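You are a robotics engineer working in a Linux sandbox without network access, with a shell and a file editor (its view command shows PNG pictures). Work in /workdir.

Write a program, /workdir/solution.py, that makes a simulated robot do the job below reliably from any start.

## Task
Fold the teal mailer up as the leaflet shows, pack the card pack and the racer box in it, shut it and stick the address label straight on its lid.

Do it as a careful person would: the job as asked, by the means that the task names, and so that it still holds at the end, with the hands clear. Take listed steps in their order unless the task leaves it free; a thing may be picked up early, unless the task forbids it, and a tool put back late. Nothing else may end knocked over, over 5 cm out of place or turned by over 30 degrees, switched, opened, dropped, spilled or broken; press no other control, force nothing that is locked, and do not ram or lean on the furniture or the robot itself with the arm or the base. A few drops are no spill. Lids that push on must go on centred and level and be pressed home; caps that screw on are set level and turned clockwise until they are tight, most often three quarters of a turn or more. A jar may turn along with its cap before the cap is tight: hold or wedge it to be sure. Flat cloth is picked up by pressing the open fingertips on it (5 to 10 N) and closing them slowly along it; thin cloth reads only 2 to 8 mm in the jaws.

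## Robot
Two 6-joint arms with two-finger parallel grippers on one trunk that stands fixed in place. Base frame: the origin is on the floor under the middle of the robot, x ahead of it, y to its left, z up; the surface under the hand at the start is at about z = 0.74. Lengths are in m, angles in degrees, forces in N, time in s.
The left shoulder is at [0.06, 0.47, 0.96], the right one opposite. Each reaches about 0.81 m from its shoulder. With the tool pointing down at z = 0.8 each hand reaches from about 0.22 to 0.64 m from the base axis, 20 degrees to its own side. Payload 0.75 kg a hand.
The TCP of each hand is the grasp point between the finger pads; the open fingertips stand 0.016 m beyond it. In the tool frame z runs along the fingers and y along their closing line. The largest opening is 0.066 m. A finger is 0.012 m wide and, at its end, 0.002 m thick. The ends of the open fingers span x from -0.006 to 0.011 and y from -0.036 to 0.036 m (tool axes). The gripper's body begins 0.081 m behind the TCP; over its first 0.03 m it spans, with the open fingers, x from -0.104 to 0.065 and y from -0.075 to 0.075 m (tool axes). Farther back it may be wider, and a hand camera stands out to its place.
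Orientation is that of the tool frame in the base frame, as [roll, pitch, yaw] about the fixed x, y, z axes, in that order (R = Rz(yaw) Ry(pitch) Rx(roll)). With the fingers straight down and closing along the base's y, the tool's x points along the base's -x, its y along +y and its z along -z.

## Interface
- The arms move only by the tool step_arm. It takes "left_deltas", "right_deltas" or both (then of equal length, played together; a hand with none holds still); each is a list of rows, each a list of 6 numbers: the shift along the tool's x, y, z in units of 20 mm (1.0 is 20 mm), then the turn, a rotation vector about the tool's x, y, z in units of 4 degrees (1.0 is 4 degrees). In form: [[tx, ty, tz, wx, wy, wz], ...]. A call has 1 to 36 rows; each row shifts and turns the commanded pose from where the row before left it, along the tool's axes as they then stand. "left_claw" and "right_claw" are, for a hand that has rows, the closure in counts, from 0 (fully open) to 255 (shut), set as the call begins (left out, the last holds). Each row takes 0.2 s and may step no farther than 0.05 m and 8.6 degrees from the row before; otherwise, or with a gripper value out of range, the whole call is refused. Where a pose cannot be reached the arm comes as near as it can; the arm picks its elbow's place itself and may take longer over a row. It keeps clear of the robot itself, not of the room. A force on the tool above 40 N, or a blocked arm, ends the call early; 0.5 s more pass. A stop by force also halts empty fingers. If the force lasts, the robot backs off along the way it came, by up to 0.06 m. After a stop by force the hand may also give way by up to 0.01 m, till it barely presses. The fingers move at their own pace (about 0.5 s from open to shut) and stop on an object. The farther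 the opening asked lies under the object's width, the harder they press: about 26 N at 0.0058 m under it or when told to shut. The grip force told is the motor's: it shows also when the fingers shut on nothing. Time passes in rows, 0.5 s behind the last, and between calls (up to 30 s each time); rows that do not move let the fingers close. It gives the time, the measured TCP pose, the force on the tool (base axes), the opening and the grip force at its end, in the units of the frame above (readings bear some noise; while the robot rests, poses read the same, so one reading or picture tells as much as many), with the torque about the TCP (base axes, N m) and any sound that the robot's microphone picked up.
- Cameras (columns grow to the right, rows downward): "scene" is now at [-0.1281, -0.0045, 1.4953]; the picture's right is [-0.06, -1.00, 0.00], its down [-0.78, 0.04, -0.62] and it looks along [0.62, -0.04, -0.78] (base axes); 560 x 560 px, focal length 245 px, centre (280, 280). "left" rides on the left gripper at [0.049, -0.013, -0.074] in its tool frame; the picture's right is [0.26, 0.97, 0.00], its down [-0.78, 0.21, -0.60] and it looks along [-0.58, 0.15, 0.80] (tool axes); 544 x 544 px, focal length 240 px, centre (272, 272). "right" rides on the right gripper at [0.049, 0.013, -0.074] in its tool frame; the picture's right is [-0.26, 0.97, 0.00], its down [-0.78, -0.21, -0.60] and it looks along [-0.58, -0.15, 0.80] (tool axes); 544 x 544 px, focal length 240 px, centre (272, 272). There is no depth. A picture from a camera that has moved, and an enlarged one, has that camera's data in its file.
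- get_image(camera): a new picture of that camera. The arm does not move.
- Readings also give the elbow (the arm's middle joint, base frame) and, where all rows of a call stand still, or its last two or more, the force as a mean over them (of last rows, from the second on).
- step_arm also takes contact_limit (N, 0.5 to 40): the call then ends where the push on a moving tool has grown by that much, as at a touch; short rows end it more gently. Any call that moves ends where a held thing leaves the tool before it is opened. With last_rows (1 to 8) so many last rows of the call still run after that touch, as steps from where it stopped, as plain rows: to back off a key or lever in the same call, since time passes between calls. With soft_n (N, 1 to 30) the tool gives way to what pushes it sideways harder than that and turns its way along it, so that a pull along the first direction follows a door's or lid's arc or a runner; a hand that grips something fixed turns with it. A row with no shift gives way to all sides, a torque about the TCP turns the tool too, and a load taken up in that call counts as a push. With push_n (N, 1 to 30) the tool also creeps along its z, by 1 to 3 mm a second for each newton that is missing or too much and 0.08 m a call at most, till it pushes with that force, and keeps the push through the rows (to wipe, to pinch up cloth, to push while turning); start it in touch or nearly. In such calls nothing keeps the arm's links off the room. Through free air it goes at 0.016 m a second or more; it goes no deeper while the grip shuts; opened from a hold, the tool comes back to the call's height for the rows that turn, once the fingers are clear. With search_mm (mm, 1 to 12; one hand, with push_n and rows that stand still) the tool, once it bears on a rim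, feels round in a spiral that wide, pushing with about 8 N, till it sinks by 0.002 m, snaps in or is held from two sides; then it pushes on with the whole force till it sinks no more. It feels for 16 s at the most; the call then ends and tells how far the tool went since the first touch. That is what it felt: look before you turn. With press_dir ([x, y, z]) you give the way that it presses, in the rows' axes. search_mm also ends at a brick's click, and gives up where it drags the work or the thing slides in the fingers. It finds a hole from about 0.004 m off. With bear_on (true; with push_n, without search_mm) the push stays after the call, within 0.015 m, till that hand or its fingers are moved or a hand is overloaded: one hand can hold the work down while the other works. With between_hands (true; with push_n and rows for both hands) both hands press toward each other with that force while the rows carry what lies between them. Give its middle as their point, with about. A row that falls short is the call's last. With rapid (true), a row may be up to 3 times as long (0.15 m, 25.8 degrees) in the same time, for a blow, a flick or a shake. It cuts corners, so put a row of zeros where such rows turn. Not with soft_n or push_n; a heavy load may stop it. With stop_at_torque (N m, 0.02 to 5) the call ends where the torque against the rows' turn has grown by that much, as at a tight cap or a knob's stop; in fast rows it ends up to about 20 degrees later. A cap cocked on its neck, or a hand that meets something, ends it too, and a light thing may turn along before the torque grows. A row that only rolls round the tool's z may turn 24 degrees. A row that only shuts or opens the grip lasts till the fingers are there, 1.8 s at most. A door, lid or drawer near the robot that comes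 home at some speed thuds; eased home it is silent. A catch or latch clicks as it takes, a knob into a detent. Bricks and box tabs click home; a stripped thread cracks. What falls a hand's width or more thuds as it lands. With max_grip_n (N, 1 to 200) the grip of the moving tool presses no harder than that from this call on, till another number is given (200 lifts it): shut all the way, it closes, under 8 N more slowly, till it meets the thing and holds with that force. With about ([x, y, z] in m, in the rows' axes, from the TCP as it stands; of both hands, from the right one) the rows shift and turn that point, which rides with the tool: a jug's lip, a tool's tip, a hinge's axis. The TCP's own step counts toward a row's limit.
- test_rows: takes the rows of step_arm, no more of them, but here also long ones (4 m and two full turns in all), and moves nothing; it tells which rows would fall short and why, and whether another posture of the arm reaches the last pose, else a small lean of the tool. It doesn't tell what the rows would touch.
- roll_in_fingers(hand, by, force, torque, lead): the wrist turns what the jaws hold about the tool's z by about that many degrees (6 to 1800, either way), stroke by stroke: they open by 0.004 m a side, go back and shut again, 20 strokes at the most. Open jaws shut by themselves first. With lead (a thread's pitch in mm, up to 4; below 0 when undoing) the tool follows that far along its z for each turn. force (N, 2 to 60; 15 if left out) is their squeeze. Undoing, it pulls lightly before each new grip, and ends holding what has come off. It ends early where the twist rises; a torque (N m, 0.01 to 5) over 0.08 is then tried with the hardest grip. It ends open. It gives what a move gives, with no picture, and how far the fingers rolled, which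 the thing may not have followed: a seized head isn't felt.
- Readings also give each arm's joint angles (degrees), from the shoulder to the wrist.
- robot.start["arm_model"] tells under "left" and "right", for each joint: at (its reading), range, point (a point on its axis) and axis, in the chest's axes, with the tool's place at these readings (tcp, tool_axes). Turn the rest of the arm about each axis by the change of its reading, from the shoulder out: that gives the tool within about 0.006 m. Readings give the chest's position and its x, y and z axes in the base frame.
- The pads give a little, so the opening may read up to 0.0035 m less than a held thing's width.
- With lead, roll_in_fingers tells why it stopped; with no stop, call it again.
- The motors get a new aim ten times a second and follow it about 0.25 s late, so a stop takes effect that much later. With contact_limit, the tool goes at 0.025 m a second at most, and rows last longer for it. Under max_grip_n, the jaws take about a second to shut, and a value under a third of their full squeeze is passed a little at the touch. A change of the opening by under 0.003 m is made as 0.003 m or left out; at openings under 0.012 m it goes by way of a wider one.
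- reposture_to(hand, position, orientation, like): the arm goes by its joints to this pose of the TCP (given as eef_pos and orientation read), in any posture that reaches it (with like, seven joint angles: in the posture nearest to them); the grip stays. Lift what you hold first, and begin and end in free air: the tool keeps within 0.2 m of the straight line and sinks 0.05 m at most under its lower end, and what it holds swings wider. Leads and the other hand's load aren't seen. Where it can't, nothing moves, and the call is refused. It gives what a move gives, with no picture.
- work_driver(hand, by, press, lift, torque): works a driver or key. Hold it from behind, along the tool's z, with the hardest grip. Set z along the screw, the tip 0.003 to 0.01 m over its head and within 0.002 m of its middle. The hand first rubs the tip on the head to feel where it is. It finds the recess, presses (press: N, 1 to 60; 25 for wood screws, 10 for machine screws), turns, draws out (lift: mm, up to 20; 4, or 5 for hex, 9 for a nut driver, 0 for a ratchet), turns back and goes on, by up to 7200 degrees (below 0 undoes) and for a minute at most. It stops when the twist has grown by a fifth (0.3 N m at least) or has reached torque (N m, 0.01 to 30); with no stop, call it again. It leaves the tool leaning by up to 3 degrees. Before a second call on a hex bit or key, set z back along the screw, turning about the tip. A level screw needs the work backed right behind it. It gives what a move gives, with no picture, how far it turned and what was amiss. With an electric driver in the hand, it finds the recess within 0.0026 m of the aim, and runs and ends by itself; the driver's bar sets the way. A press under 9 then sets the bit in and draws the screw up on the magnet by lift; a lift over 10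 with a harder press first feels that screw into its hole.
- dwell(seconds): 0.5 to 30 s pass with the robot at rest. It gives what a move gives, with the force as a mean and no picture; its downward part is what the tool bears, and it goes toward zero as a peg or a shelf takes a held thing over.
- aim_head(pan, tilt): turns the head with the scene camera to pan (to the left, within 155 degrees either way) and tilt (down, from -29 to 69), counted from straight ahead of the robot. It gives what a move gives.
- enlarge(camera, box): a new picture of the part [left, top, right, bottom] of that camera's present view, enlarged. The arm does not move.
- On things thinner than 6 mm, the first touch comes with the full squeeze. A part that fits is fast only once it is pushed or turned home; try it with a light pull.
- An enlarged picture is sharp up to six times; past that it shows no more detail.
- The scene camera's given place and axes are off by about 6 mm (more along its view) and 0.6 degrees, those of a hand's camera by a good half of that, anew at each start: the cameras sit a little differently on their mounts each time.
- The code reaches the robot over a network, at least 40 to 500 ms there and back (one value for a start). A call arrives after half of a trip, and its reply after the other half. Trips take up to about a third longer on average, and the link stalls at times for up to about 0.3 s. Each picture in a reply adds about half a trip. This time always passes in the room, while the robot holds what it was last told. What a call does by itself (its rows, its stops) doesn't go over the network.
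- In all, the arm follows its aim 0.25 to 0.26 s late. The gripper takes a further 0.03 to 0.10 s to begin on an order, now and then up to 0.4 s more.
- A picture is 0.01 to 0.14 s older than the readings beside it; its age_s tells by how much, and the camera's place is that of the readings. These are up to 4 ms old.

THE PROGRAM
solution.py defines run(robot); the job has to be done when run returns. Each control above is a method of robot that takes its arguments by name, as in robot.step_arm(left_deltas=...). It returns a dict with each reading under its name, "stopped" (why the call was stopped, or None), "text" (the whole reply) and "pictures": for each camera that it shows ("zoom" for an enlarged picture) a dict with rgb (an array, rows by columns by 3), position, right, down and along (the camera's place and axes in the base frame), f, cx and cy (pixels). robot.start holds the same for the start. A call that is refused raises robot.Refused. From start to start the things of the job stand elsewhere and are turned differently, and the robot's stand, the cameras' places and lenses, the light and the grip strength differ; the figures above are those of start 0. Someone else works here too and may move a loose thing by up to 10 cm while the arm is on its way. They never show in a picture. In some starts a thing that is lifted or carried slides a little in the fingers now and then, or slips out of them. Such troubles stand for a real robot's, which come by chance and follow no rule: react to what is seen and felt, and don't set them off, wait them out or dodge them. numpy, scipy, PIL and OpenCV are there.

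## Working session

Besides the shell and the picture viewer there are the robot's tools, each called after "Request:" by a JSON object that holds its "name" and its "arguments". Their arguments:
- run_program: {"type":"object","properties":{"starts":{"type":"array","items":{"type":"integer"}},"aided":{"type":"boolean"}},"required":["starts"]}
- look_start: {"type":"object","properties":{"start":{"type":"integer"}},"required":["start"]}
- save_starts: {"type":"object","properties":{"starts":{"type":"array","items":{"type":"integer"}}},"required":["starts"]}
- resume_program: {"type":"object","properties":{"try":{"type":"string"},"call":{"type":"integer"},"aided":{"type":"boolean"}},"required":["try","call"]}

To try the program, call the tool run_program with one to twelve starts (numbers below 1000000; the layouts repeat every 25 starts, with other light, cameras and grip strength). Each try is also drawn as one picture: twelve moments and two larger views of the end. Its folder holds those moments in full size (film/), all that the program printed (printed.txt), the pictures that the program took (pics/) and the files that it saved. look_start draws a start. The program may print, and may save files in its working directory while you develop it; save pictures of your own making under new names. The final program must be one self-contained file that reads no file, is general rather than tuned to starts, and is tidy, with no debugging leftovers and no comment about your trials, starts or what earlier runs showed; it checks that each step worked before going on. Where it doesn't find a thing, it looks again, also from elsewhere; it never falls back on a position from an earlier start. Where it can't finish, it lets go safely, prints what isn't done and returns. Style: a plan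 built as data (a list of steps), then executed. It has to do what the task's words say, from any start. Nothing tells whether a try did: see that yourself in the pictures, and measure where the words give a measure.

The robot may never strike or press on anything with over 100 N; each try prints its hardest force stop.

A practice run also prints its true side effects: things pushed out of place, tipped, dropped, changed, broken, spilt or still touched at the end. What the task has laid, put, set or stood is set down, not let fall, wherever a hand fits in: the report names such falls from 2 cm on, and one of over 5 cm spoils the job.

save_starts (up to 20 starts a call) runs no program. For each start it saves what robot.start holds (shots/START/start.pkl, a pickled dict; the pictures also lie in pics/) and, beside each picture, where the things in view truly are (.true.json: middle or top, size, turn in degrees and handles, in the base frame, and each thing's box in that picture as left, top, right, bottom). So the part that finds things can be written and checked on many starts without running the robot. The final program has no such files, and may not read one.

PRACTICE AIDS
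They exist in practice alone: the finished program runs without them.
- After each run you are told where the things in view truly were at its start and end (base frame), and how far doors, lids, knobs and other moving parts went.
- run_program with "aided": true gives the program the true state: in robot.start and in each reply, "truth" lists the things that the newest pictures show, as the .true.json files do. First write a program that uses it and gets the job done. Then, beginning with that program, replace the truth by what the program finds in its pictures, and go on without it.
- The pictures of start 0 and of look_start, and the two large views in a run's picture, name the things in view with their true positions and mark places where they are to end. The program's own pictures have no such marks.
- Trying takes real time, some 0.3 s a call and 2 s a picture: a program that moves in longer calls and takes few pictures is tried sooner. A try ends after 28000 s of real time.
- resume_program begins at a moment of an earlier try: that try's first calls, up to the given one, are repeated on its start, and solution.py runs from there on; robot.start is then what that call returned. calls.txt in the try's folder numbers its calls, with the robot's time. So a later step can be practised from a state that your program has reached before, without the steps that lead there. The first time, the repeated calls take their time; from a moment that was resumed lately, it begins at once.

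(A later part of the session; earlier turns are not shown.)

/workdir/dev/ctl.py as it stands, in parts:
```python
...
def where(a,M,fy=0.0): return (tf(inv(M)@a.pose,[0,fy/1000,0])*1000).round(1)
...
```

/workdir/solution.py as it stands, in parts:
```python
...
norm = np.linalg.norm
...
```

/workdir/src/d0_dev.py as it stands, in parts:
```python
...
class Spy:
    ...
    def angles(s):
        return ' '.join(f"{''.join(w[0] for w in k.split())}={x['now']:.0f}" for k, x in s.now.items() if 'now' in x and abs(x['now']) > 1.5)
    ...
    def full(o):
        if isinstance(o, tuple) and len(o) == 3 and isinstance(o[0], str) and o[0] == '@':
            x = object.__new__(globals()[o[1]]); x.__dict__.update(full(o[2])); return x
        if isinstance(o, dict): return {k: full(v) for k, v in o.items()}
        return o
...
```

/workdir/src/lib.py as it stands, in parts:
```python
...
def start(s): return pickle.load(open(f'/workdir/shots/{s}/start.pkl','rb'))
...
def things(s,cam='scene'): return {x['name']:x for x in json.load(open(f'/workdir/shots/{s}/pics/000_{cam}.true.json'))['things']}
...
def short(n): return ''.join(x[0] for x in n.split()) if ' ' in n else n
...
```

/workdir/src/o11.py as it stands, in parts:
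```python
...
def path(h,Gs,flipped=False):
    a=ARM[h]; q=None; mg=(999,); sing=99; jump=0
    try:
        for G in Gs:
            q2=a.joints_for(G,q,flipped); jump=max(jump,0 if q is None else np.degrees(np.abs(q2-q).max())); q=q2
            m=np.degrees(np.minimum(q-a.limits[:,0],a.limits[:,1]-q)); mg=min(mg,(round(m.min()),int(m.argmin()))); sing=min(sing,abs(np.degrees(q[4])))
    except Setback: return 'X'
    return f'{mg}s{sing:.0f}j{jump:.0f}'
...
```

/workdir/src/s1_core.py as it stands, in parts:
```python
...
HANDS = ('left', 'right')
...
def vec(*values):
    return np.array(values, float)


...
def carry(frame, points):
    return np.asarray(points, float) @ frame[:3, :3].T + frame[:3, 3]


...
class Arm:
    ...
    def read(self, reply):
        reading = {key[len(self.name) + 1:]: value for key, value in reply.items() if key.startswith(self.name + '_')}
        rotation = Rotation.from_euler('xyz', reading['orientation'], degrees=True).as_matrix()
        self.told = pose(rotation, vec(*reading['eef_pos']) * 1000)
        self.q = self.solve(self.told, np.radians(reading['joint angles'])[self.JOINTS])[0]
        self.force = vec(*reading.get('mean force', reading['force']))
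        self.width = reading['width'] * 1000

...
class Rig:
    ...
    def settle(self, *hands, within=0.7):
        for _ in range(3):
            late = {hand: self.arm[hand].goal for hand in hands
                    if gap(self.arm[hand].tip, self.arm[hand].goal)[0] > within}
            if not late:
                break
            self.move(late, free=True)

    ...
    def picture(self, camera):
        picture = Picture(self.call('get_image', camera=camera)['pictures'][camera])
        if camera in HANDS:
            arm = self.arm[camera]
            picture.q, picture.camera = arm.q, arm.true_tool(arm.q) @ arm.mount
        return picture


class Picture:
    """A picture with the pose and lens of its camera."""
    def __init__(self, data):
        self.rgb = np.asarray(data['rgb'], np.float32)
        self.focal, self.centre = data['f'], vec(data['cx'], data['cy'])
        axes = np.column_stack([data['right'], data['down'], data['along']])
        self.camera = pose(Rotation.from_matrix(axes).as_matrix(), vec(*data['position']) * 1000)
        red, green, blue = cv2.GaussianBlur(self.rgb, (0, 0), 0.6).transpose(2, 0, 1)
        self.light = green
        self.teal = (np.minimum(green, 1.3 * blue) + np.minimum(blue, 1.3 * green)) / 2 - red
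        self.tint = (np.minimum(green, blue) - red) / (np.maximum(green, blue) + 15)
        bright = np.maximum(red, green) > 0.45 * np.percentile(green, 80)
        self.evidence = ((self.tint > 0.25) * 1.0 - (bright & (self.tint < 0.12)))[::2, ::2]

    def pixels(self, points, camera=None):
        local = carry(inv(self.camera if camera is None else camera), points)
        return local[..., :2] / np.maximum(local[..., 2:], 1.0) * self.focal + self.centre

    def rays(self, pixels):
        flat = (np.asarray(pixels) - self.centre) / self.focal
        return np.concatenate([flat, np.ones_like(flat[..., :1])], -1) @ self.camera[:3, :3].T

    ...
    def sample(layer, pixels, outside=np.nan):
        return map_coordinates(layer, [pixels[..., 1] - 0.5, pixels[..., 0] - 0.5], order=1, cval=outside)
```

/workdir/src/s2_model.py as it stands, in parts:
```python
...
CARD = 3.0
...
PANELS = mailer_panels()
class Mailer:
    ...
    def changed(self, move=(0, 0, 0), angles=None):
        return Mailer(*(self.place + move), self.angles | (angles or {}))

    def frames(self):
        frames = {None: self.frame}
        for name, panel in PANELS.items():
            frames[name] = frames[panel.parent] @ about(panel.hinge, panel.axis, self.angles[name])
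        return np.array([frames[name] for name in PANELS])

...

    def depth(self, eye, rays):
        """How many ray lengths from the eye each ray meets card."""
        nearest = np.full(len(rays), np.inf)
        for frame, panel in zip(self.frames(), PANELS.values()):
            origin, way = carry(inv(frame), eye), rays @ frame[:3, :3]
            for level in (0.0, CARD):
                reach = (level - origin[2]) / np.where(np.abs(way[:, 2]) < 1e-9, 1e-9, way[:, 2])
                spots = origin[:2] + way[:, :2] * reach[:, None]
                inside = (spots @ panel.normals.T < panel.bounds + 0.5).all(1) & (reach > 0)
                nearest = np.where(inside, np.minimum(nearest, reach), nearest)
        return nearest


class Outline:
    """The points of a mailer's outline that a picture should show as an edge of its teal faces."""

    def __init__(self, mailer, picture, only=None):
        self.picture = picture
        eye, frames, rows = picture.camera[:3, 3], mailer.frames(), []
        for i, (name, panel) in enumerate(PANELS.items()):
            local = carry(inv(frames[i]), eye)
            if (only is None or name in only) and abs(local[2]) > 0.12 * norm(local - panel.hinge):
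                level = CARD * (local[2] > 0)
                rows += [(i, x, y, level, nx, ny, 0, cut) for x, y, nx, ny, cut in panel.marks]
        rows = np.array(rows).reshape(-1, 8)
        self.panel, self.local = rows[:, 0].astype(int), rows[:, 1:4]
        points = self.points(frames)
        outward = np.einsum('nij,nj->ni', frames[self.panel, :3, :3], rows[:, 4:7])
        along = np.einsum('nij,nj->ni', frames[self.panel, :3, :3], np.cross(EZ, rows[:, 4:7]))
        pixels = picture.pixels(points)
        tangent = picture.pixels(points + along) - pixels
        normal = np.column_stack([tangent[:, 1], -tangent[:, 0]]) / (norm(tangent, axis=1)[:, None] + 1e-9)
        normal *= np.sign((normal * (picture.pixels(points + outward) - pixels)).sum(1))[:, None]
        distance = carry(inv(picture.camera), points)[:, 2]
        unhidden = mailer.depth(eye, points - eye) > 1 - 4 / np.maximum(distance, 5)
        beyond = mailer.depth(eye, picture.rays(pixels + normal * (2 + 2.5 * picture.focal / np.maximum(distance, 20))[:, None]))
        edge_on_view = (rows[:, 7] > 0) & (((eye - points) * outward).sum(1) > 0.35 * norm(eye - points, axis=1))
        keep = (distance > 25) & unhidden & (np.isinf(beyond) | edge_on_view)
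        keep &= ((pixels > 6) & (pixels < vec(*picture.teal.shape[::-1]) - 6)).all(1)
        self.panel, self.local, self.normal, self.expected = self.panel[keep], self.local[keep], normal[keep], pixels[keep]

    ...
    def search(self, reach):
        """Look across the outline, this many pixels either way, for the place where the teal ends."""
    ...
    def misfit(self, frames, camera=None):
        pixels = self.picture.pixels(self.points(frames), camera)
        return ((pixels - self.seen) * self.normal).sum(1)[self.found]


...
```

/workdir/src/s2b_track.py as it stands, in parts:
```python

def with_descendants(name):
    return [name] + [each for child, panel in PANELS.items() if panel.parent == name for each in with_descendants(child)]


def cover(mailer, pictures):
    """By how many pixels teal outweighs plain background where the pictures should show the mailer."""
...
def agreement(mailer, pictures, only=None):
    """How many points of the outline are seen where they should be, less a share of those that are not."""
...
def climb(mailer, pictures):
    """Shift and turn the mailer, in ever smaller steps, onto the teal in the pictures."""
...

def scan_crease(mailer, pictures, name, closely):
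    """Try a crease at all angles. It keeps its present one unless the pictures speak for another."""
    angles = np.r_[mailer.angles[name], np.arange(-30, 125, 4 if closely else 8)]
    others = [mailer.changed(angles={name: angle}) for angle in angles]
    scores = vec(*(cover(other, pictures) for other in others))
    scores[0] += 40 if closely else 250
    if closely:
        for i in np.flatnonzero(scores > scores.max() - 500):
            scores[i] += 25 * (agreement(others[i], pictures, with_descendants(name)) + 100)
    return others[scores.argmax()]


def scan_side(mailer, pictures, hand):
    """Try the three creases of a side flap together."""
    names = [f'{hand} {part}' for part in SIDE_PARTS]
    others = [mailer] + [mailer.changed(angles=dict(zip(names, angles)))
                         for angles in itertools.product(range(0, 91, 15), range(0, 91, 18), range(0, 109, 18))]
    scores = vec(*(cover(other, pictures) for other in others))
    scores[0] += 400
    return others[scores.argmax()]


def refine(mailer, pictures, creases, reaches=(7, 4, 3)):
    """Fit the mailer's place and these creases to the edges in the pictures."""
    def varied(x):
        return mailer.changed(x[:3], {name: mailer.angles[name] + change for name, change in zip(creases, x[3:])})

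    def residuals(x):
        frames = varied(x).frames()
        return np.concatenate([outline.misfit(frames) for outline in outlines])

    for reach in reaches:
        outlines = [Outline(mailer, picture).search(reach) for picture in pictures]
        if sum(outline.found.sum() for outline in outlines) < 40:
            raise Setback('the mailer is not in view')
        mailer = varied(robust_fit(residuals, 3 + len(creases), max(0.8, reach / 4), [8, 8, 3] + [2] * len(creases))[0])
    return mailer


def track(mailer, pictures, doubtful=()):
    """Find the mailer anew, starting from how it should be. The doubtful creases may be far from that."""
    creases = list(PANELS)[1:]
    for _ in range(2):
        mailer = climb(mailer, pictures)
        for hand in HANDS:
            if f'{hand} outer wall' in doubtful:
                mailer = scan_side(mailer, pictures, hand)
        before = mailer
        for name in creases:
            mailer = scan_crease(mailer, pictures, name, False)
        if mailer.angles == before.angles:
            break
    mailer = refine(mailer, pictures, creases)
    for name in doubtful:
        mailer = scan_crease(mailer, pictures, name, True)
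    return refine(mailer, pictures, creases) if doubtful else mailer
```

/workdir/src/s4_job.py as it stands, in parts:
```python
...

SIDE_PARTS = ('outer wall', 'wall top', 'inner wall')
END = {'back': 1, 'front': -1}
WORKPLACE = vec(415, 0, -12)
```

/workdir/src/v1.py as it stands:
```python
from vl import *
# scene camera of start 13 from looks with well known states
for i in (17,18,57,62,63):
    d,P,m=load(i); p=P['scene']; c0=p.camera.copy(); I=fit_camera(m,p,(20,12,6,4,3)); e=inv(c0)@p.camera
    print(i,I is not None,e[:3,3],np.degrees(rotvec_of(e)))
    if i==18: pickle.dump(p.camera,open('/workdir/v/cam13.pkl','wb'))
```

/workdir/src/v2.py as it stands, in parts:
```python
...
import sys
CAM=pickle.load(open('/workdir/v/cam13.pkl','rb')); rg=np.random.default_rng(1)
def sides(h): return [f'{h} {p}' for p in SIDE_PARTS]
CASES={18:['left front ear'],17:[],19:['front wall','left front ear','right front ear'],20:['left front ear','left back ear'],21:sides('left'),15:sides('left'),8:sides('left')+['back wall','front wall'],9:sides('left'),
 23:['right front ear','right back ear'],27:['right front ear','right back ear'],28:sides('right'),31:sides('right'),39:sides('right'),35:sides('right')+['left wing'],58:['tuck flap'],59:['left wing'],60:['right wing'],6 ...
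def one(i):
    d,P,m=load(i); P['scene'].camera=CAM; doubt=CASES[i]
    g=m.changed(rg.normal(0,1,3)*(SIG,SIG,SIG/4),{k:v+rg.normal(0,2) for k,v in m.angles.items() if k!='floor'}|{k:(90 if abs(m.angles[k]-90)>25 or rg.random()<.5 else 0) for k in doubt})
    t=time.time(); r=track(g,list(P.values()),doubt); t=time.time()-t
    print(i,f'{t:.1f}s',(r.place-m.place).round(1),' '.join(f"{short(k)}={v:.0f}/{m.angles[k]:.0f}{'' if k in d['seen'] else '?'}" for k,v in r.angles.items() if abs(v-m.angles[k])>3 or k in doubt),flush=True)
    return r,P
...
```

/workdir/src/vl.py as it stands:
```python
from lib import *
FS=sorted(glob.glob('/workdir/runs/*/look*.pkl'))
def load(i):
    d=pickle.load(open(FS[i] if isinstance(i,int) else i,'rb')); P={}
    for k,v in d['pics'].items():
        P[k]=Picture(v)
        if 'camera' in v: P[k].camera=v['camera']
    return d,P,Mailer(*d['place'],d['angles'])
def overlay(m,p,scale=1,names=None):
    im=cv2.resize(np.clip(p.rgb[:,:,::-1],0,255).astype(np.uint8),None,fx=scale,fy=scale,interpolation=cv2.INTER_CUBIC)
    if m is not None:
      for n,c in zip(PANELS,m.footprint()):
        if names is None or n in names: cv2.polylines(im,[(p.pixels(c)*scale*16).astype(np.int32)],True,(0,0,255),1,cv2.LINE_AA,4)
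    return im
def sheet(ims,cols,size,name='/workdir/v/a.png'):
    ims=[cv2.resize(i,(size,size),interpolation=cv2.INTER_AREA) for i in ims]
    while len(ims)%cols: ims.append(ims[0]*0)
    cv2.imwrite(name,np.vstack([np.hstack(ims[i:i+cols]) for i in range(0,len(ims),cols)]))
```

```bash
cd /workdir/src; sed -i "s/9:sides('left'),//" v2.py; OMP_NUM_THREADS=1 python3 v2.py 30 | tail -18;  OMP_NUM_THREADS=1 python3 v2.py 30 "[18,17,19]" | tail -1
```

```text
8 1.3s [-0.1 -0.3  0.6] fw=66/65? bw=54/40? tf=6/-0? low=72/72 lwt=35/70 liw=33/-7 lw=8/0 rfe=24/78?
23 1.0s [ 0.5 -0.2  0.1] fw=104/88? rfe=81/85 rbe=83/84
27 1.0s [-0.5 -0.4  0.1] fw=109/90 lfe=93/90 lbe=85/90 liw=89/86 rfe=72/81? rbe=84/86? riw=4/1?
28 1.5s [-0.3 -0.1  0.4] fw=96/90 lwt=98/93 row=90/90? rwt=55/70? riw=49/109?
31 1.5s [ 0.7 -0.   0. ] lfe=81/90 lbe=81/90 lwt=99/93 rfe=81/90? rbe=80/90? row=88/90 rwt=123/70 riw=60/108?
39 1.5s [ 0.1 -0.1  0.9] lbe=85/90 rfe=78/90? row=88/90? rwt=111/82? riw=73/98?
35 1.5s [-0.1 -0.5  0.3] tf=85/71? lfe=84/90 lwt=97/93 lw=83/84 rfe=82/87 rbe=86/90? row=52/52 rwt=67/54 riw=47/63 rw=7/3
58 0.8s [-0.3 -0.2  0.3] tf=59/60 lbe=82/90 lwt=98/93 rfe=82/90? rwt=86/82
59 0.6s [-0.4 -0.4  0.3] lid=4/1? lbe=80/90 lwt=101/93 lw=87/87 rfe=82/90? rbe=80/90? rwt=86/82
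60 0.8s [ 0.7 -0.6  0.8] lid=4/0? lfe=83/90 lbe=81/90 liw=89/86 rfe=82/90? rbe=80/90? rw=90/91
61 0.7s [ 0.7 -0.4  0.8] lid=53/54? tf=56/53 lfe=83/90 lw=81/88 rbe=83/90?
62 0.8s [-0.4 -1.   0.8] lid=85/92 lbe=82/90 lwt=98/94 rw=94/91
55 0.8s [-0.1 -0.2  0.6] lid=83/82 lfe=81/90 lbe=82/90 lwt=100/93 rfe=80/90 rbe=94/90? rwt=86/82
51 0.9s [ 0.2 -0.8 -0.1] lid=51/52 tf=67/63 lfe=82/90 lbe=83/90? lwt=99/94 lw=93/89 rfe=81/90? rbe=82/90? rwt=96/87 rw=94/89
2 1.0s [0.2 0.8 0.7] fw=87/87? bw=73/72? tf=3/-0? lwt=5/1 liw=-2/1
6 1.2s [ 0.5 -0.1 -0.2] rfe=74/78 rbe=77/76 riw=4/0
48 0.8s [-0.1 -0.2  0.6] tf=107/76 lfe=82/90 lbe=83/90 lwt=97/93 rfe=82/90? rw=73/72
45 0.9s [ 0.6 -0.5  0.3] lbe=84/90 lwt=100/92 lw=17/16 rfe=83/90? rwt=96/89 rw=18/17
19 1.3s [-0.1  0.5  0.6] fw=119/90? lfe=-6/4 rfe=-36/-19
```

View /workdir/v/a.png

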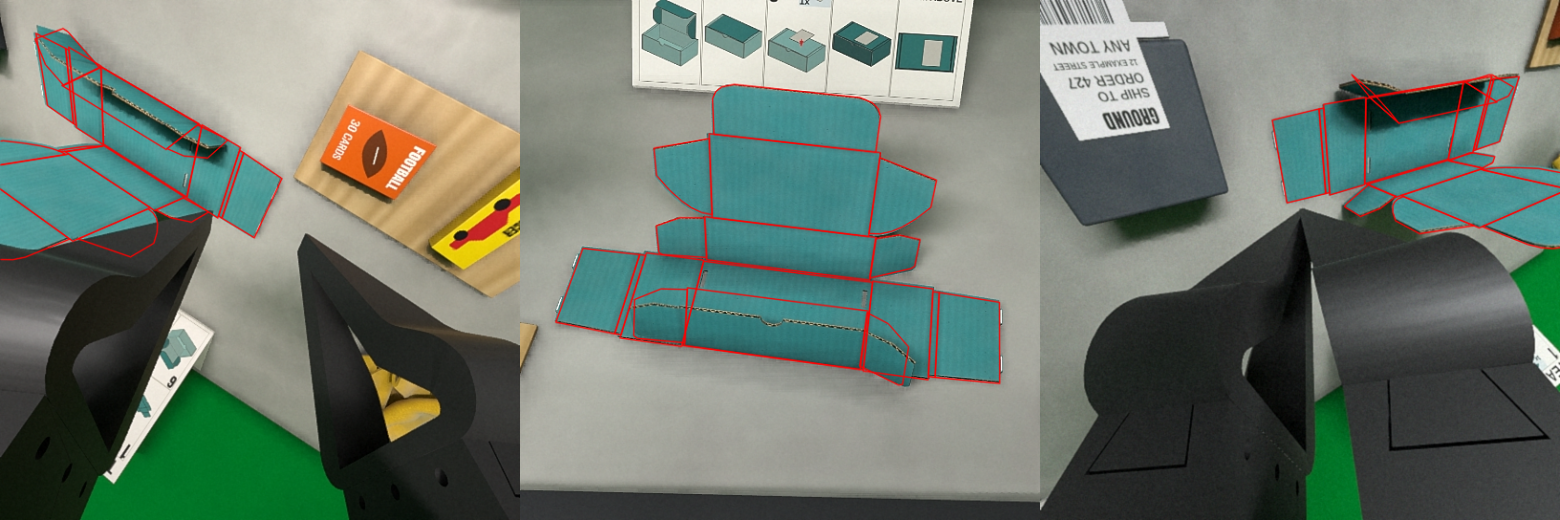

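```bash
cd /workdir/src; cat > v3.py <<'E'
from vl import *
CAM=pickle.load(open('/workdir/v/cam13.pkl','rb'))
for i,n in ((19,'front wall'),(27,'front wall'),(48,'tuck flap'),(27,'right front ear')):
    d,P,m=load(i); P['scene'].camera=CAM; print(i,n,m.angles[n]); base=[cover(m,[p]) for p in P.values()]
    for a in range(70,125,6):
        o=m.changed(angles={n:a}); print(' ',a,[round(cover(o,[p])-b) for p,b in zip(P.values(),base)],[(round(agreement(o,[p],with_descendants(n))),len(Outline(o,p,with_descendants(n)).panel)) for p in P.values()])
d,P,m=load(19); P['scene'].camera=CAM; ims=[]
for k in ('left','scene','right'):
    p=P[k]; im=overlay(None,p,2); o=Outline(m,p).search(4)
    for e,s,f in zip(o.expected,o.seen,o.found): cv2.circle(im,tuple((2*(s if f else e)).astype(int)),2,(0,255,0) if f else (0,0,255),-1)
    c=(2*p.pixels(carry(m.frame,(-30,0,30)))).astype(int); c=np.clip(c,260,len(im)-260); ims.append(im[c[1]-260:c[1]+260,c[0]-260:c[0]+260])
sheet(ims,3,520)
E
python3 v3.py
```

```text
19 front wall 90.0
  70 [-192, -1024, -4044] [(4, 127), (-7, 31), (-20, 82)]
  76 [-172, -340, -2876] [(8, 125), (-4, 31), (-20, 81)]
  82 [-92, -172, -1660] [(11, 122), (16, 143), (-8, 41)]
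  88 [-12, -48, -440] [(42, 118), (67, 138), (-2, 27)]
  94 [40, 52, 408] [(22, 115), (28, 133), (11, 27)]
  100 [80, -12, 440] [(14, 113), (14, 133), (0, 0)]
  106 [128, -72, 304] [(11, 110), (11, 131), (-17, 77)]
  112 [76, -104, 320] [(10, 102), (10, 120), (-15, 91)]
  118 [72, -176, 300] [(9, 102), (9, 112), (-20, 117)]
  124 [52, -216, 272] [(20, 58), (15, 87), (-22, 112)]
27 front wall 89.9
  70 [-112, -5328, -1492] [(14, 100), (-23, 84), (-2, 31)]
  76 [-48, -3672, -1288] [(17, 95), (-19, 84), (-1, 37)]
  82 [-32, -2064, -896] [(25, 98), (-15, 77), (2, 24)]
  88 [0, -476, -240] [(44, 85), (1, 28), (10, 26)]
  94 [28, 28, 116] [(14, 74), (5, 16), (3, 22)]
  100 [40, 28, 112] [(14, 74), (-12, 86), (2, 14)]
  106 [60, 28, 112] [(13, 81), (-15, 78), (4, 83)]
  112 [88, 4, 112] [(11, 82), (-15, 78), (5, 85)]
  118 [136, -16, 116] [(10, 81), (-16, 81), (5, 78)]
  124 [136, -44, 116] [(10, 74), (-17, 83), (5, 74)]
48 tuck flap 76.1
  70 [-16, -8, -8] [(11, 68), (3, 30), (6, 20)]
  76 [0, 0, 0] [(40, 67), (14, 32), (13, 21)]
  82 [20, 12, 4] [(11, 68), (6, 32), (6, 23)]
  88 [36, 16, 4] [(11, 65), (5, 32), (4, 25)]
  94 [44, 16, 4] [(12, 63), (5, 32), (3, 27)]
  100 [44, 16, 4] [(13, 60), (4, 32), (7, 30)]
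  106 [44, 16, -80] [(13, 60), (6, 33), (7, 32)]
  112 [44, 12, -188] [(21, 31), (6, 32), (5, 34)]
  118 [44, 12, -176] [(20, 31), (7, 32), (4, 35)]
  124 [44, 12, -132] [(20, 31), (7, 32), (5, 34)]
27 right front ear 81.1
  70 [0, 0, 0] [(-1, 12), (4, 24), (11, 24)]
  76 [0, 0, 0] [(3, 12), (6, 24), (13, 24)]
  82 [0, 0, 0] [(0, 0), (11, 24), (9, 24)]
  88 [0, 0, 0] [(0, 0), (10, 24), (5, 24)]
  94 [0, 0, 0] [(0, 0), (5, 24), (3, 24)]
  100 [0, 4, 0] [(0, 0), (1, 24), (2, 24)]
  106 [0, 4, 0] [(-3, 12), (0, 24), (1, 24)]
  112 [0, 4, 0] [(-3, 12), (-2, 24), (2, 18)]
  118 [0, 12, 0] [(-4, 12), (-3, 24), (2, 18)]
  124 [0, 12, 0] [(-4, 12), (-3, 24), (1, 18)]
```

View /workdir/v/a.png

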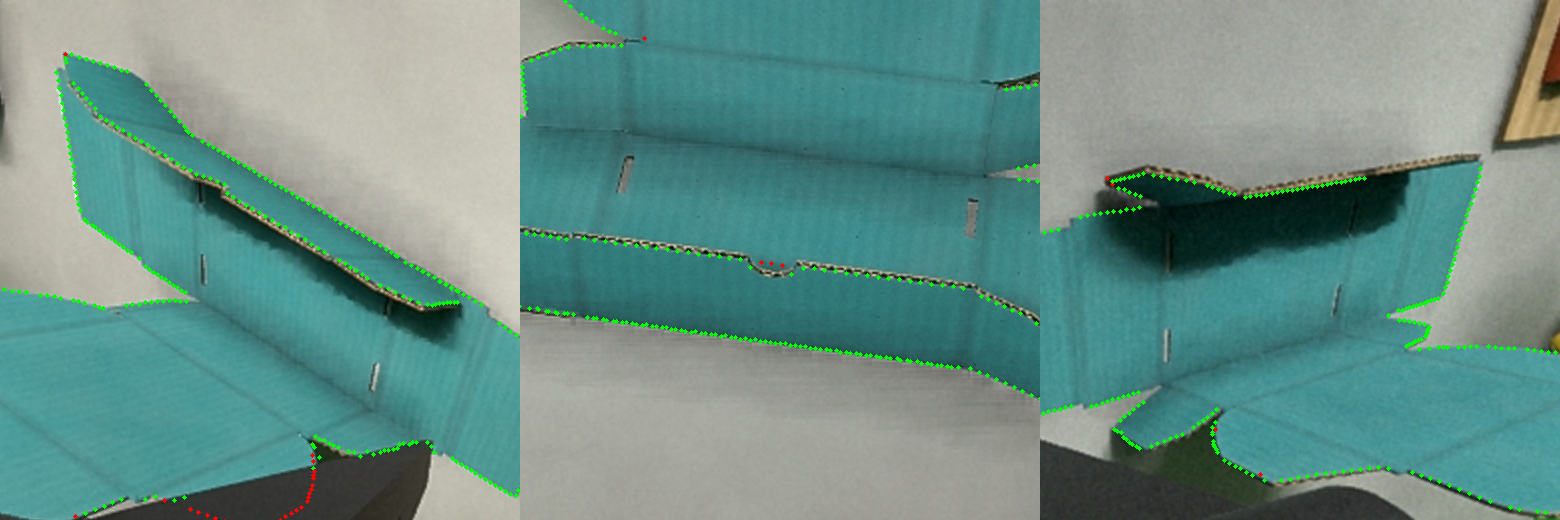

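```bash
cd /workdir/src; python3 - <<'E'
s=open('s1_core.py').read()
s=s.replace("""        bright = np.maximum(red, green) > 0.45 * np.percentile(green, 80)
        self.evidence = ((self.tint > 0.25) * 1.0 - (bright & (self.tint < 0.12)))[::2, ::2]
""","""        card = (self.tint > 0.25).astype(np.uint8)
        plain = (np.maximum(red, green) > 0.45 * np.percentile(green, 80)) & (self.tint < 0.12)
        self.evidence = (card * 1.0 - plain * (1 - cv2.dilate(card, np.ones((7, 7)))))[::2, ::2]
""")
open('s1_core.py','w').write(s)
s=open('s2b_track.py').read()
s=s.replace("""    scores[0] += 40 if closely else 250
    if closely:
        for i in np.flatnonzero(scores > scores.max() - 500):
            scores[i] += 25 * (agreement(others[i], pictures, with_descendants(name)) + 100)
""","""    scores[0] += 40 if closely else 400
    if closely:
        for i in np.flatnonzero(scores > scores.max() - 1000):
            scores[i] += 40 * (agreement(others[i], pictures, with_descendants(name)) + 100)
""")
a=s.index('def track(')
s=s[:a]+'''def loose_creases(mailer):
    """The creases that can move: a side wall that stands hides and holds its ears, and they hold the long walls."""
    held = [name for hand in HANDS if mailer.angles[f'{hand} outer wall'] > 80
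            for name in ('floor', 'front wall', 'back wall', *(f'{hand} {part}' for part in HIDDEN_PARTS))]
    return [name for name in list(PANELS)[1:] if name not in held]


def track(mailer, pictures, doubtful=()):
    """Find the mailer anew, starting from how it should be. The doubtful creases may be far from that."""
    for _ in range(2):
        mailer = before = climb(mailer, pictures)
        for name in loose_creases(mailer):
            mailer = scan_crease(mailer, pictures, name, False)
        for hand in HANDS:
            if 15 < mailer.angles[f'{hand} outer wall'] <= 80 or mailer.angles[f'{hand} outer wall'] < before.angles[f'{hand} outer wall']:
                mailer = scan_side(mailer, pictures, hand)
        if mailer.angles == before.angles:
            break
    mailer = refine(mailer, pictures, loose_creases(mailer))
    for name in loose_creases(mailer):
        if name in doubtful:
            mailer = scan_crease(mailer, pictures, name, True)
    return refine(mailer, pictures, loose_creases(mailer))
'''
s=s.replace("\n\ndef with_descendants","""

SIDE_PARTS = ('outer wall', 'wall top', 'inner wall')
HIDDEN_PARTS = ('front ear', 'back ear', 'wall top', 'inner wall')


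def with_descendants""",1)
open('s2b_track.py','w').write(s)
s=open('s4_job.py').read().replace("SIDE_PARTS = ('outer wall', 'wall top', 'inner wall')\n",""); open('s4_job.py','w').write(s)
s=open('v2.py').read()
s=s.replace("or rg.random()<.5 else","or 'wall' in k and k[0] in 'lr' or rg.random()<.5 else").replace("if abs(v-m.angles[k])>3 or k in doubt","if k in loose_creases(r) and (abs(v-m.angles[k])>3 or k in doubt)")
open('v2.py','w').write(s)
E
OMP_NUM_THREADS=1 python3 v2.py 30
```

```text
18 0.8s [ 0.7 -0.3 -0.2] lfe=55/55
17 0.7s [ 0.1  0.2 -0.1] liw=4/0
19 1.3s [0.3 0.5 0.6] fw=90/90? lfe=3/4 rfe=-19/-19
20 1.0s [ 0.2 -0.1 -0. ] lfe=84/83 lbe=86/86? liw=4/0
21 0.6s [ 1.   0.2 -0.1] lid=4/1? low=88/90 lw=4/1
15 1.3s [1.  0.3 0.4] low=49/51 lwt=54/37 liw=52/69
8 1.4s [34.2 -0.5 -9.1] fw=37/65? bw=83/40? lid=-8/-0? tf=3/-0? lfe=97/92 lbe=85/91 low=76/72 lwt=71/70 liw=90/-7 lw=37/0 rfe=71/78? row=-7/0? rwt=9/-0 riw=9/0 rw=-40/0
23 1.0s [ 0.7 -0.2  0.1] rfe=81/85 rbe=84/84 rwt=-3/-0 riw=5/0
27 0.9s [-0.6 -0.3  0.1] rfe=83/81? rbe=86/86?
28 0.5s [ 0.4 -0.1  0.4] lid=-8/0 lw=-4/1 row=89/90?
31 0.5s [ 0.  -0.1  0. ] lid=3/0? row=88/90
39 0.4s [ 0.2 -0.2  0.9] row=89/90?
35 1.6s [-0.3  0.1  0.2] lw=84/84 rbe=84/90? row=52/52 rwt=29/54 riw=87/63
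58 0.6s [-0.2 -0.1  0.3] tf=58/60
59 0.5s [-0.1  0.   0.3] lw=87/87
60 0.5s [ 0.8 -0.5  0.8] rw=90/91
61 0.6s [ 1.2 -0.3  0.8] lid=52/54? tf=57/53
62 0.5s [-3.6 -1.1  1. ] lid=89/92 rw=94/91
55 0.7s [ 0.5 -0.2  0.6] lid=82/82 lw=99/95
51 1.0s [-1.7 -0.9 -0.1] lid=56/52 tf=59/63
2 1.2s [0.2 0.8 0.7] fw=87/87? bw=73/72? tf=4/-0? lwt=4/1
6 1.1s [ 0.5 -0.1 -0.2] rfe=74/78 rbe=77/76
48 0.7s [-0.2 -0.1  0.7] lid=2/-1? tf=105/76 rw=73/72
45 0.8s [ 0.7 -0.5  0.4] lid=7/11? lw=14/16 rw=16/17
```

```bash
cd /workdir/src; python3 - <<'E'
s=open('s2b_track.py').read()
s=s.replace("""    for _ in range(2):
        mailer = before""","""    guess = mailer
    for _ in range(2):
        mailer = before""")
s=s.replace("""        if name in doubtful:
""","""        if name in doubtful or abs(mailer.angles[name] - guess.angles[name]) > 6:
""")
open('s2b_track.py','w').write(s)
E
cat >> vl.py <<'E'
def dots(m,P,half=260,at=(0,0,40)):
    ims=[]
    for k in ('left','scene','right'):
        p=P[k]; im=overlay(None,p,2); o=Outline(m,p).search(4)
        for e,s,f in zip(o.expected,o.seen,o.found):
            cv2.circle(im,tuple((2*e).astype(int)),1,(0,255,0) if f and norm(s-e)<1 else (0,255,255) if f else (0,0,255),-1)
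        c=(2*p.pixels(carry(m.frame,at))).astype(int); c=np.clip(c,half,len(im)-half); ims.append(im[c[1]-half:c[1]+half,c[0]-half:c[0]+half])
    return ims
E
python3 - <<'E'
import sys; sys.path.insert(0,'/workdir/src')
from vl import *
CAM=pickle.load(open('/workdir/v/cam13.pkl','rb')); ims=[]
for i in (62,28):
    d,P,m=load(i); P['scene'].camera=CAM; ims+=dots(m,P,190 if i==62 else 280,(0,0,40 if i==62 else 90))
sheet(ims,3,520)
E
```

```text
(no output)
```

View /workdir/v/a.png

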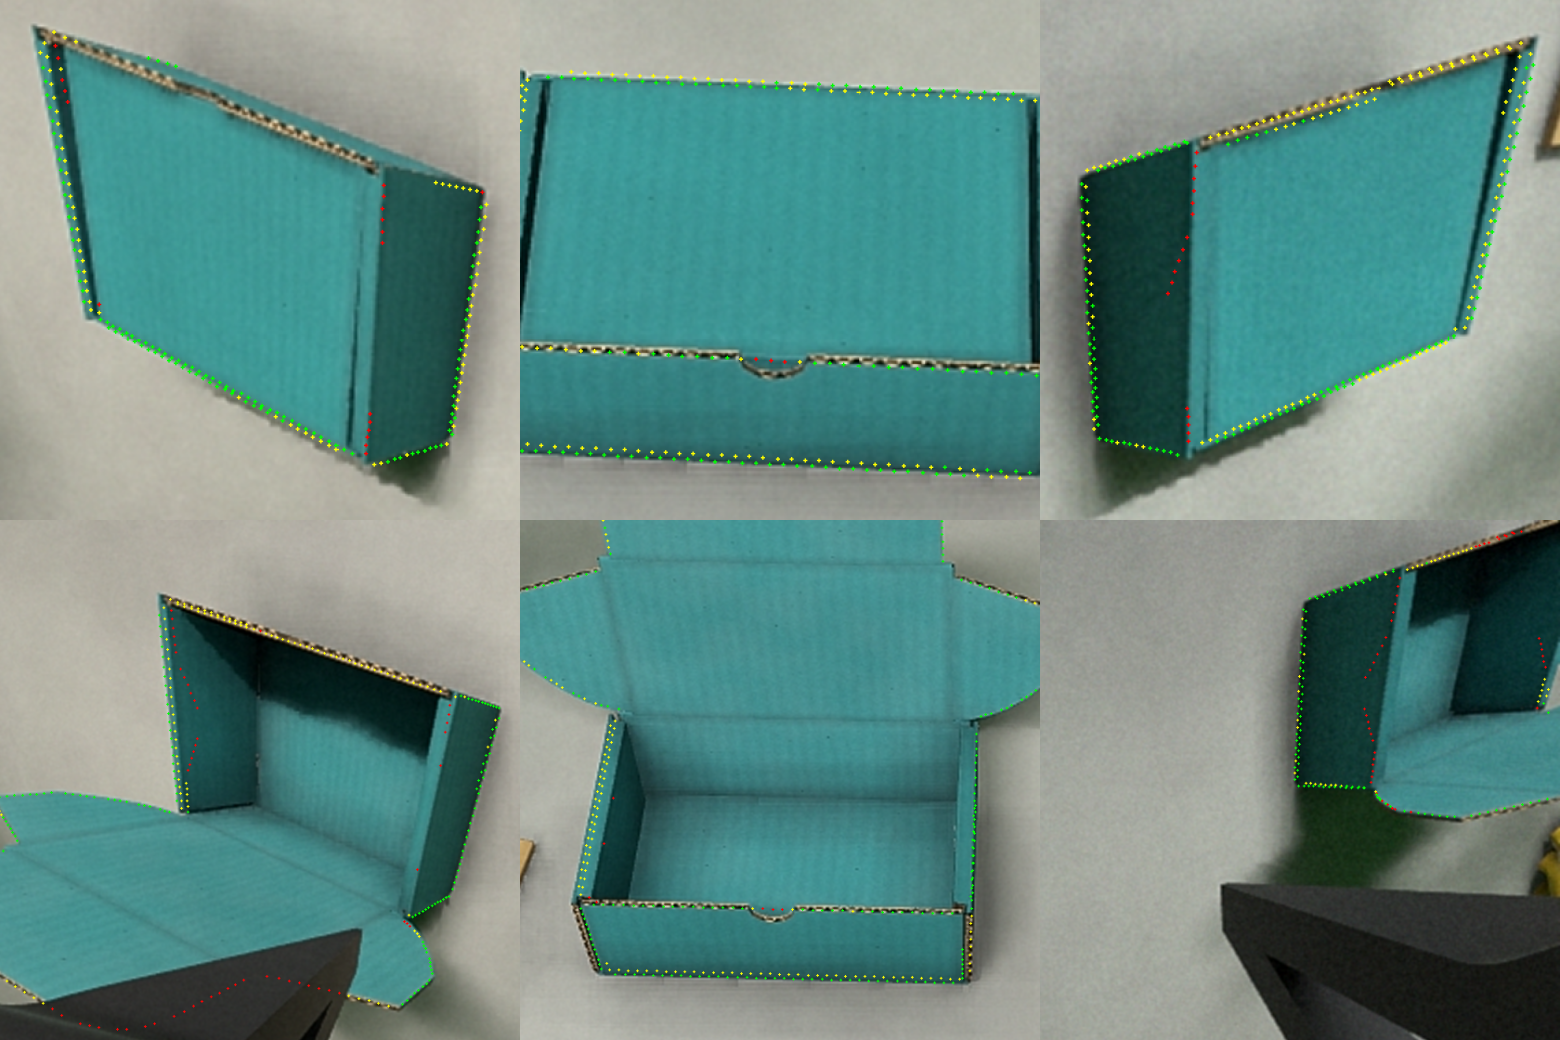

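```bash
cd /workdir/src; python3 - <<'E'
s=open('s2_model.py').read()
old=s[s.index("    def depth(self, eye, rays):"):s.index("class Outline:")]
new='''    def depth(self, eye, rays):
        """How many ray lengths from the eye each ray meets a face of the card."""
        nearest = np.full(len(rays), np.inf)
        for frame, panel in zip(self.frames(), PANELS.values()):
            origin, way = (eye - frame[:3, 3]) @ frame[:3, :3], rays @ frame[:3, :3]
            reach = (CARD * (origin[2] > 0) - origin[2]) / np.where(np.abs(way[:, 2]) < 1e-9, 1e-9, way[:, 2])
            spots = origin[:2] + way[:, :2] * reach[:, None]
            inside = (spots @ panel.normals.T < panel.bounds + 0.3).all(1) & (reach > 0)
            nearest = np.where(inside, np.minimum(nearest, reach), nearest)
        return nearest


'''
s=s.replace(old,new)
old=s[s.index("        unhidden = mailer.depth"):s.index("        keep &= ((pixels > 6)")]
new='''        beyond = [picture.rays(pixels + normal * (least + past * picture.focal / np.maximum(distance, 20))[:, None])
                  for least, past in ((0.2, 0.5), (1, 1.2), (2, 2.5))]
        depths = mailer.depth(eye, np.vstack([points - eye, *beyond])).reshape(4, -1)
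        unhidden = depths[0] > 1 - 1.5 / np.maximum(distance, 5)
        edge_on_view = (rows[:, 7] > 0) & (((eye - points) * outward).sum(1) > 0.35 * norm(eye - points, axis=1))
        keep = (distance > 25) & unhidden & (np.isinf(depths[1:]).all(0) | edge_on_view & (depths[1:3] > distance + 2).all(0))
'''
s=s.replace(old,new); open('s2_model.py','w').write(s)
E
python3 v1.py;  OMP_NUM_THREADS=1 python3 v2.py 30
```

```text
17 True [-1.81 -8.55 -5.86] [ 0.05 -0.25 -0.18]
18 True [-2.32 -8.   -6.27] [ 0.06 -0.25 -0.16]
57 True [ -4.18 -11.19  -6.66] [-0.14 -0.13  0.13]
62 True [-19.05  -6.93  -7.87] [0.16 0.82 0.35]
63 True [ -7.82 -10.8   -4.95] [-0.14  0.09 -0.29]
18 1.0s [ 0.7 -0.3 -0.2] lfe=55/55
17 0.9s [ 0.1  0.2 -0.1] liw=4/0
19 1.2s [0.7 0.4 0.5] fw=90/90? lfe=3/4 rfe=-19/-19
20 1.2s [ 0.3 -0.2 -0. ] lfe=84/83 lbe=86/86? liw=4/0
21 0.7s [ 1.2  0.1 -0.1] lid=5/1? low=89/90 lw=4/1 rw=3/0
15 1.6s [1.2 0.4 0.4] low=49/51 lwt=65/37 liw=38/69
8 2.0s [32.  -1.5 -8.3] fw=33/65? bw=82/40? lid=-7/-0? lfe=97/92 low=79/72 lwt=-25/70 liw=87/-7 lw=32/0 rfe=71/78? row=-8/0? rwt=9/-0 riw=9/0 rw=-40/0
23 1.3s [ 0.9 -0.3  0.1] rfe=81/85 rbe=84/84
27 1.0s [-0.5 -0.3  0.1] rfe=84/81? rbe=86/86?
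28 0.7s [0.6 0.  0.4] lid=-8/0 lw=-3/1 row=89/90?
31 0.6s [ 0.4  0.1 -0. ] lid=3/0? row=89/90
39 0.5s [0.3 0.  0.8] row=89/90?
35 1.6s [ 0.6 -0.2  0.1] lw=83/84 rfe=83/87 rbe=83/90? row=52/52 rwt=43/54 riw=73/63
58 0.6s [ 0.5 -0.1  0.3] lid=4/1? tf=58/60
59 0.5s [ 0.4 -0.1  0.3] lw=87/87
60 0.4s [ 1.1 -0.6  0.7] rw=90/91
61 0.7s [ 1.5 -0.6  0.7] lid=52/54? tf=56/53
62 0.4s [-4.4 -1.3  1.1] lid=122/92 lw=93/89 rw=96/91
55 0.6s [ 0.2 -0.4  0.6] lid=83/82
51 0.8s [ 0.  -1.1 -0. ] lid=58/52 tf=51/63
2 1.0s [0.6 0.8 0.6] fw=86/87? bw=73/72? tf=4/-0? lwt=5/1
6 0.9s [ 0.6 -0.1 -0.2] rfe=74/78 rbe=77/76
48 0.7s [ 0.2 -0.3  0.7] lid=3/-1? tf=72/76 rw=73/72
45 0.7s [ 1.  -0.5  0.4] lid=7/11? lw=14/16 rw=16/17
```

```bash
cd /workdir/src; cat > v3.py <<'E'
from vl import *
CAM=pickle.load(open('/workdir/v/cam13.pkl','rb'))
for i in (28,62,51):
    d,P,m=load(i); P['scene'].camera=CAM; ps=list(P.values())
    def show(n,r): print(i,n,(r.place-m.place).round(1),' '.join(f"{short(k)}={v:.0f}/{m.angles[k]:.0f}" for k,v in r.angles.items() if abs(v-m.angles[k])>2),round(cover(r,ps)),round(agreement(r,ps)))
    show('true',m); r=refine(m,ps,loose_creases(m)); show('refine',r)
    c=climb(m.changed((20,-10,4)),ps); show('climb',c); show('ref',refine(c,ps,loose_creases(m)))
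    for n in ('lid',):
        print([ (a,round(cover(c.changed(angles={n:a}),ps)-cover(c,ps)),round(agreement(r.changed(angles={n:a}),ps,with_descendants(n)))) for a in m.angles[n]+np.arange(-12,13,4)])
E
python3 v3.py | sed 's/np.float64//g'
```

```text
28 true [0. 0. 0.]  111332 283
28 refine [0.1 0.2 0.3]  111816 311
28 climb [-2.  0.  0.]  111596 216
28 ref [0.  0.2 0.3]  111804 313
[((-11.9), -10912, -59), ((-7.9), -7504, -42), ((-3.9), -3820, -4), ((0.1), 0, 134), ((4.1), -2416, 11), ((8.1), -7596, -27), ((12.1), -14636, -43)]
62 true [0. 0. 0.]  57600 214
62 refine [-0.3 -1.2  0.7] lid=99/92 57548 231
62 climb [2.  0.  0.7]  57660 160
62 ref [-0.3 -1.2  0.7] lid=99/92 57548 231
[((79.5), -1448, 44), ((83.5), -360, 62), ((87.5), 44, 84), ((91.5), 0, 63), ((95.5), 0, 64), ((99.5), 0, 65), ((103.5), 0, 66)]
51 true [0. 0. 0.]  68424 137
51 refine [-0.1 -1.1  0. ] lid=56/52 tf=57/63 68488 177
51 climb [ 0.   0.  -0.7]  68444 133
51 ref [-0.1 -1.1  0. ] lid=56/52 tf=57/63 68484 177
[((39.9), -1552, 2), ((43.9), -1068, 7), ((47.9), -584, 22), ((51.9), 0, 27), ((55.9), -68, 48), ((59.9), -684, 33), ((63.9), -1500, 26)]
```

```bash
cd /workdir/src; python3 - <<'E'
s=open('s2b_track.py').read()
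old=s[s.index("def scan_crease"):s.index("def scan_side")]
new='''def scan_crease(mailer, pictures, name, closely):
    """Try a crease at all angles. It stays near its present one unless the pictures speak for another."""
    now = mailer.angles[name]
    angles = np.r_[now + vec(0, -2, 2, -5, 5), np.arange(-30, 93 if name == 'lid' else 125, 4 if closely else 8)]
    others = [mailer.changed(angles={name: angle}) for angle in angles]
    scores = vec(*(cover(other, pictures) for other in others))
    scores += (60 if closely else 400) * np.exp(-((angles - now) / 8) ** 2)
    if closely:
        for i in np.flatnonzero(scores > scores.max() - 1000):
            scores[i] += 40 * (agreement(others[i], pictures, with_descendants(name)) + 100)
    return others[scores.argmax()]


'''
s=s.replace(old,new)
s=s.replace("""        return mailer.changed(x[:3], {name: mailer.angles[name] + change for name, change in zip(creases, x[3:])})
""","""        return mailer.changed(x[:3], {name: mailer.angles[name] + change for name, change in zip(creases, x[3:])})
""")
s=s.replace("""[8, 8, 3] + [2] * len(creases))[0])
""","""[8, 8, 3] + [2] * len(creases))[0])
        mailer.angles['lid'] = min(mailer.angles['lid'], 91)
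""")
s=s.replace("    for _ in range(2):\n        mailer = before","    for _ in range(3):\n        mailer = before")
s+='''

def quality(mailer, pictures):
    """The share of the outline that is seen where it should be, leaving out what the dark robot hides."""
    frames, seen, due = mailer.frames(), 0, 1
    for picture in pictures:
        outline = Outline(mailer, picture).search(4)
        inside = outline.expected - 3 * outline.normal
        hidden = (Picture.sample(picture.tint, inside) < 0.2) & (Picture.sample(picture.light, inside) < picture.dim)
        seen, due = seen + (np.abs(outline.misfit(frames)) < 2).sum(), due + (~hidden | outline.found).sum()
    return seen / due
'''
open('s2b_track.py','w').write(s)
s=open('s1_core.py').read()
s=s.replace("""        plain = (np.maximum(red, green) > 0.45 * np.percentile(green, 80)) & (self.tint < 0.12)
""","""        self.dim = 0.55 * np.percentile(green, 85)
        plain = (np.maximum(red, green) > self.dim) & (self.tint < 0.12)
""")
open('s1_core.py','w').write(s)
s=open('v2.py').read()
s=s.replace("print(i,f'{t:.1f}s',","print(i,f'{t:.1f}s q={quality(r,list(P.values())):.2f}',")
open('v2.py','w').write(s)
E
OMP_NUM_THREADS=1 python3 v2.py 30 > /tmp/a.txt & OMP_NUM_THREADS=1 python3 v2.py 60 > /tmp/b.txt; wait; cat /tmp/a.txt; echo; cut -c1-70 /tmp/b.txt
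```

```text
18 1.6s q=0.95 [ 0.7 -0.3 -0.2] lfe=55/55
17 1.5s q=0.96 [ 0.1  0.2 -0.1] 
19 1.9s q=0.92 [0.7 0.5 0.5] fw=90/90? lfe=3/4 rfe=-19/-19
20 2.1s q=0.93 [ 0.3 -0.2 -0. ] lfe=84/83 lbe=86/86? liw=5/0
21 1.5s q=0.85 [ 1.2  0.1 -0.1] lid=5/1? low=89/90 lw=4/1 riw=3/0 rw=3/0
15 2.7s q=0.91 [1.2 0.4 0.4] low=49/51 lwt=66/37 liw=37/69
8 2.6s q=0.19 [ 44.3   0.7 -10.8] fw=0/65? bw=90/40? lid=-12/-0? tf=-13/-0? lfe=97/92 low=80/72 lwt=90/70 liw=90/-7 lw=37/0 rfe=74/78? row=-9/0? rwt=6/-0 riw=4/0 rw=-39/0
23 1.8s q=0.94 [ 0.9 -0.3  0.1] rfe=81/85 rbe=84/84
27 1.6s q=0.90 [-0.5 -0.3  0.1] rfe=84/81? rbe=85/86?
28 1.0s q=0.91 [0.6 0.  0.4] lid=-8/0 lw=-3/1 row=89/90?
31 1.0s q=0.83 [ 0.4  0.1 -0. ] lid=3/0? row=89/90
39 0.6s q=0.88 [0.3 0.  0.8] row=89/90?
35 2.5s q=0.81 [ 0.9 -1.1  0.2] lw=82/84 rbe=84/90? row=53/52 rwt=97/54 riw=13/63
58 0.8s q=0.91 [ 0.5 -0.1  0.3] lid=4/1? tf=58/60
59 0.7s q=0.78 [ 0.4 -0.1  0.3] lw=87/87
60 0.9s q=0.88 [ 1.1 -0.6  0.7] rw=90/91
61 1.2s q=0.92 [ 1.5 -0.6  0.7] lid=52/54? tf=55/53
62 0.6s q=0.71 [-4.5 -1.5  1.2] lid=91/92
55 0.8s q=0.91 [ 0.2 -0.4  0.6] lid=83/82
51 1.3s q=0.69 [ 0.  -1.1 -0. ] lid=58/52 tf=52/63
2 1.9s q=0.88 [0.6 0.8 0.6] fw=86/87? bw=73/72? tf=4/-0? lwt=5/1
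6 1.8s q=0.94 [ 0.6 -0.1 -0.2] rfe=74/78 rbe=77/76
48 1.4s q=0.89 [ 0.2 -0.3  0.7] lid=3/-1? tf=72/76 rw=73/72
45 1.3s q=0.91 [ 1.  -0.5  0.4] lid=7/11? lw=14/16 rw=16/17

18 1.6s q=0.95 [ 0.7 -0.3 -0.2] lfe=55/55
17 1.5s q=0.96 [ 0.1  0.2 -0.1] liw=4/0
19 1.9s q=0.93 [0.7 0.5 0.5] fw=90/90? lfe=3/4 rfe=-19/-19
20 1.9s q=0.93 [ 0.3 -0.2 -0. ] lfe=84/83 lbe=86/86? liw=4/0
21 1.8s q=0.85 [ 1.2  0.1 -0.1] lid=5/1? low=89/90
15 2.8s q=0.91 [1.2 0.4 0.4] low=49/51 lwt=66/37 liw=37/69
8 3.9s q=0.37 [19.9 -0.2 -5. ] fw=48/65? bw=76/40? lid=-6/-0? lfe=67/9
23 1.8s q=0.94 [ 0.9 -0.3  0.1] rfe=81/85 rbe=84/84
27 1.4s q=0.90 [-0.5 -0.3  0.1] rfe=84/81? rbe=85/86?
28 1.1s q=0.91 [0.6 0.  0.4] lid=-8/0 lw=-3/1 row=89/90?
31 1.1s q=0.83 [ 0.4  0.1 -0. ] lid=3/0? row=89/90
39 0.7s q=0.88 [0.3 0.  0.8] row=89/90?
35 2.6s q=0.85 [ 0.7 -0.5  0.1] lw=83/84 rfe=83/87 rbe=84/90? row=52/5
58 1.2s q=0.91 [ 0.5 -0.1  0.3] lid=4/1? tf=58/60
59 0.7s q=0.78 [ 0.4 -0.1  0.3] lw=87/87
60 0.8s q=0.88 [ 1.1 -0.6  0.7] rw=90/91
61 1.0s q=0.92 [ 1.5 -0.6  0.7] lid=52/54? tf=55/53
62 0.7s q=0.67 [-4.7 -1.5  1.3] lid=91/92 tf=85/88?
55 0.7s q=0.91 [ 0.2 -0.4  0.6] lid=83/82
51 1.4s q=0.69 [ 0.  -1.1 -0. ] lid=58/52 tf=52/63
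2 2.0s q=0.88 [0.6 0.8 0.6] fw=86/87? bw=73/72? tf=4/-0? lwt=6/1
6 2.1s q=0.94 [ 0.6 -0.1 -0.2] rfe=74/78 rbe=77/76
48 1.3s q=0.89 [ 0.2 -0.3  0.7] lid=3/-1? tf=72/76 rw=73/72
45 1.3s q=0.91 [ 1.  -0.5  0.4] lid=7/11? lw=14/16 rw=16/17
```

```bash
cd /workdir/src; python3 - <<'E'
from vl import *
ims=[]
for s in range(0,25,2):
    p=Picture(start(s)['pictures']['scene']); im=overlay(None,p); ims.append(im[150:450,20:540])
ims=ims[:12]
cv2.imwrite('/workdir/v/a.png',np.vstack([np.hstack(ims[i:i+3]) for i in range(0,12,3)]))
print([k for k in things(0) if 'mailer' not in k])
E
```

```text
['card pack', 'racer box', 'address label', 'order board']
```

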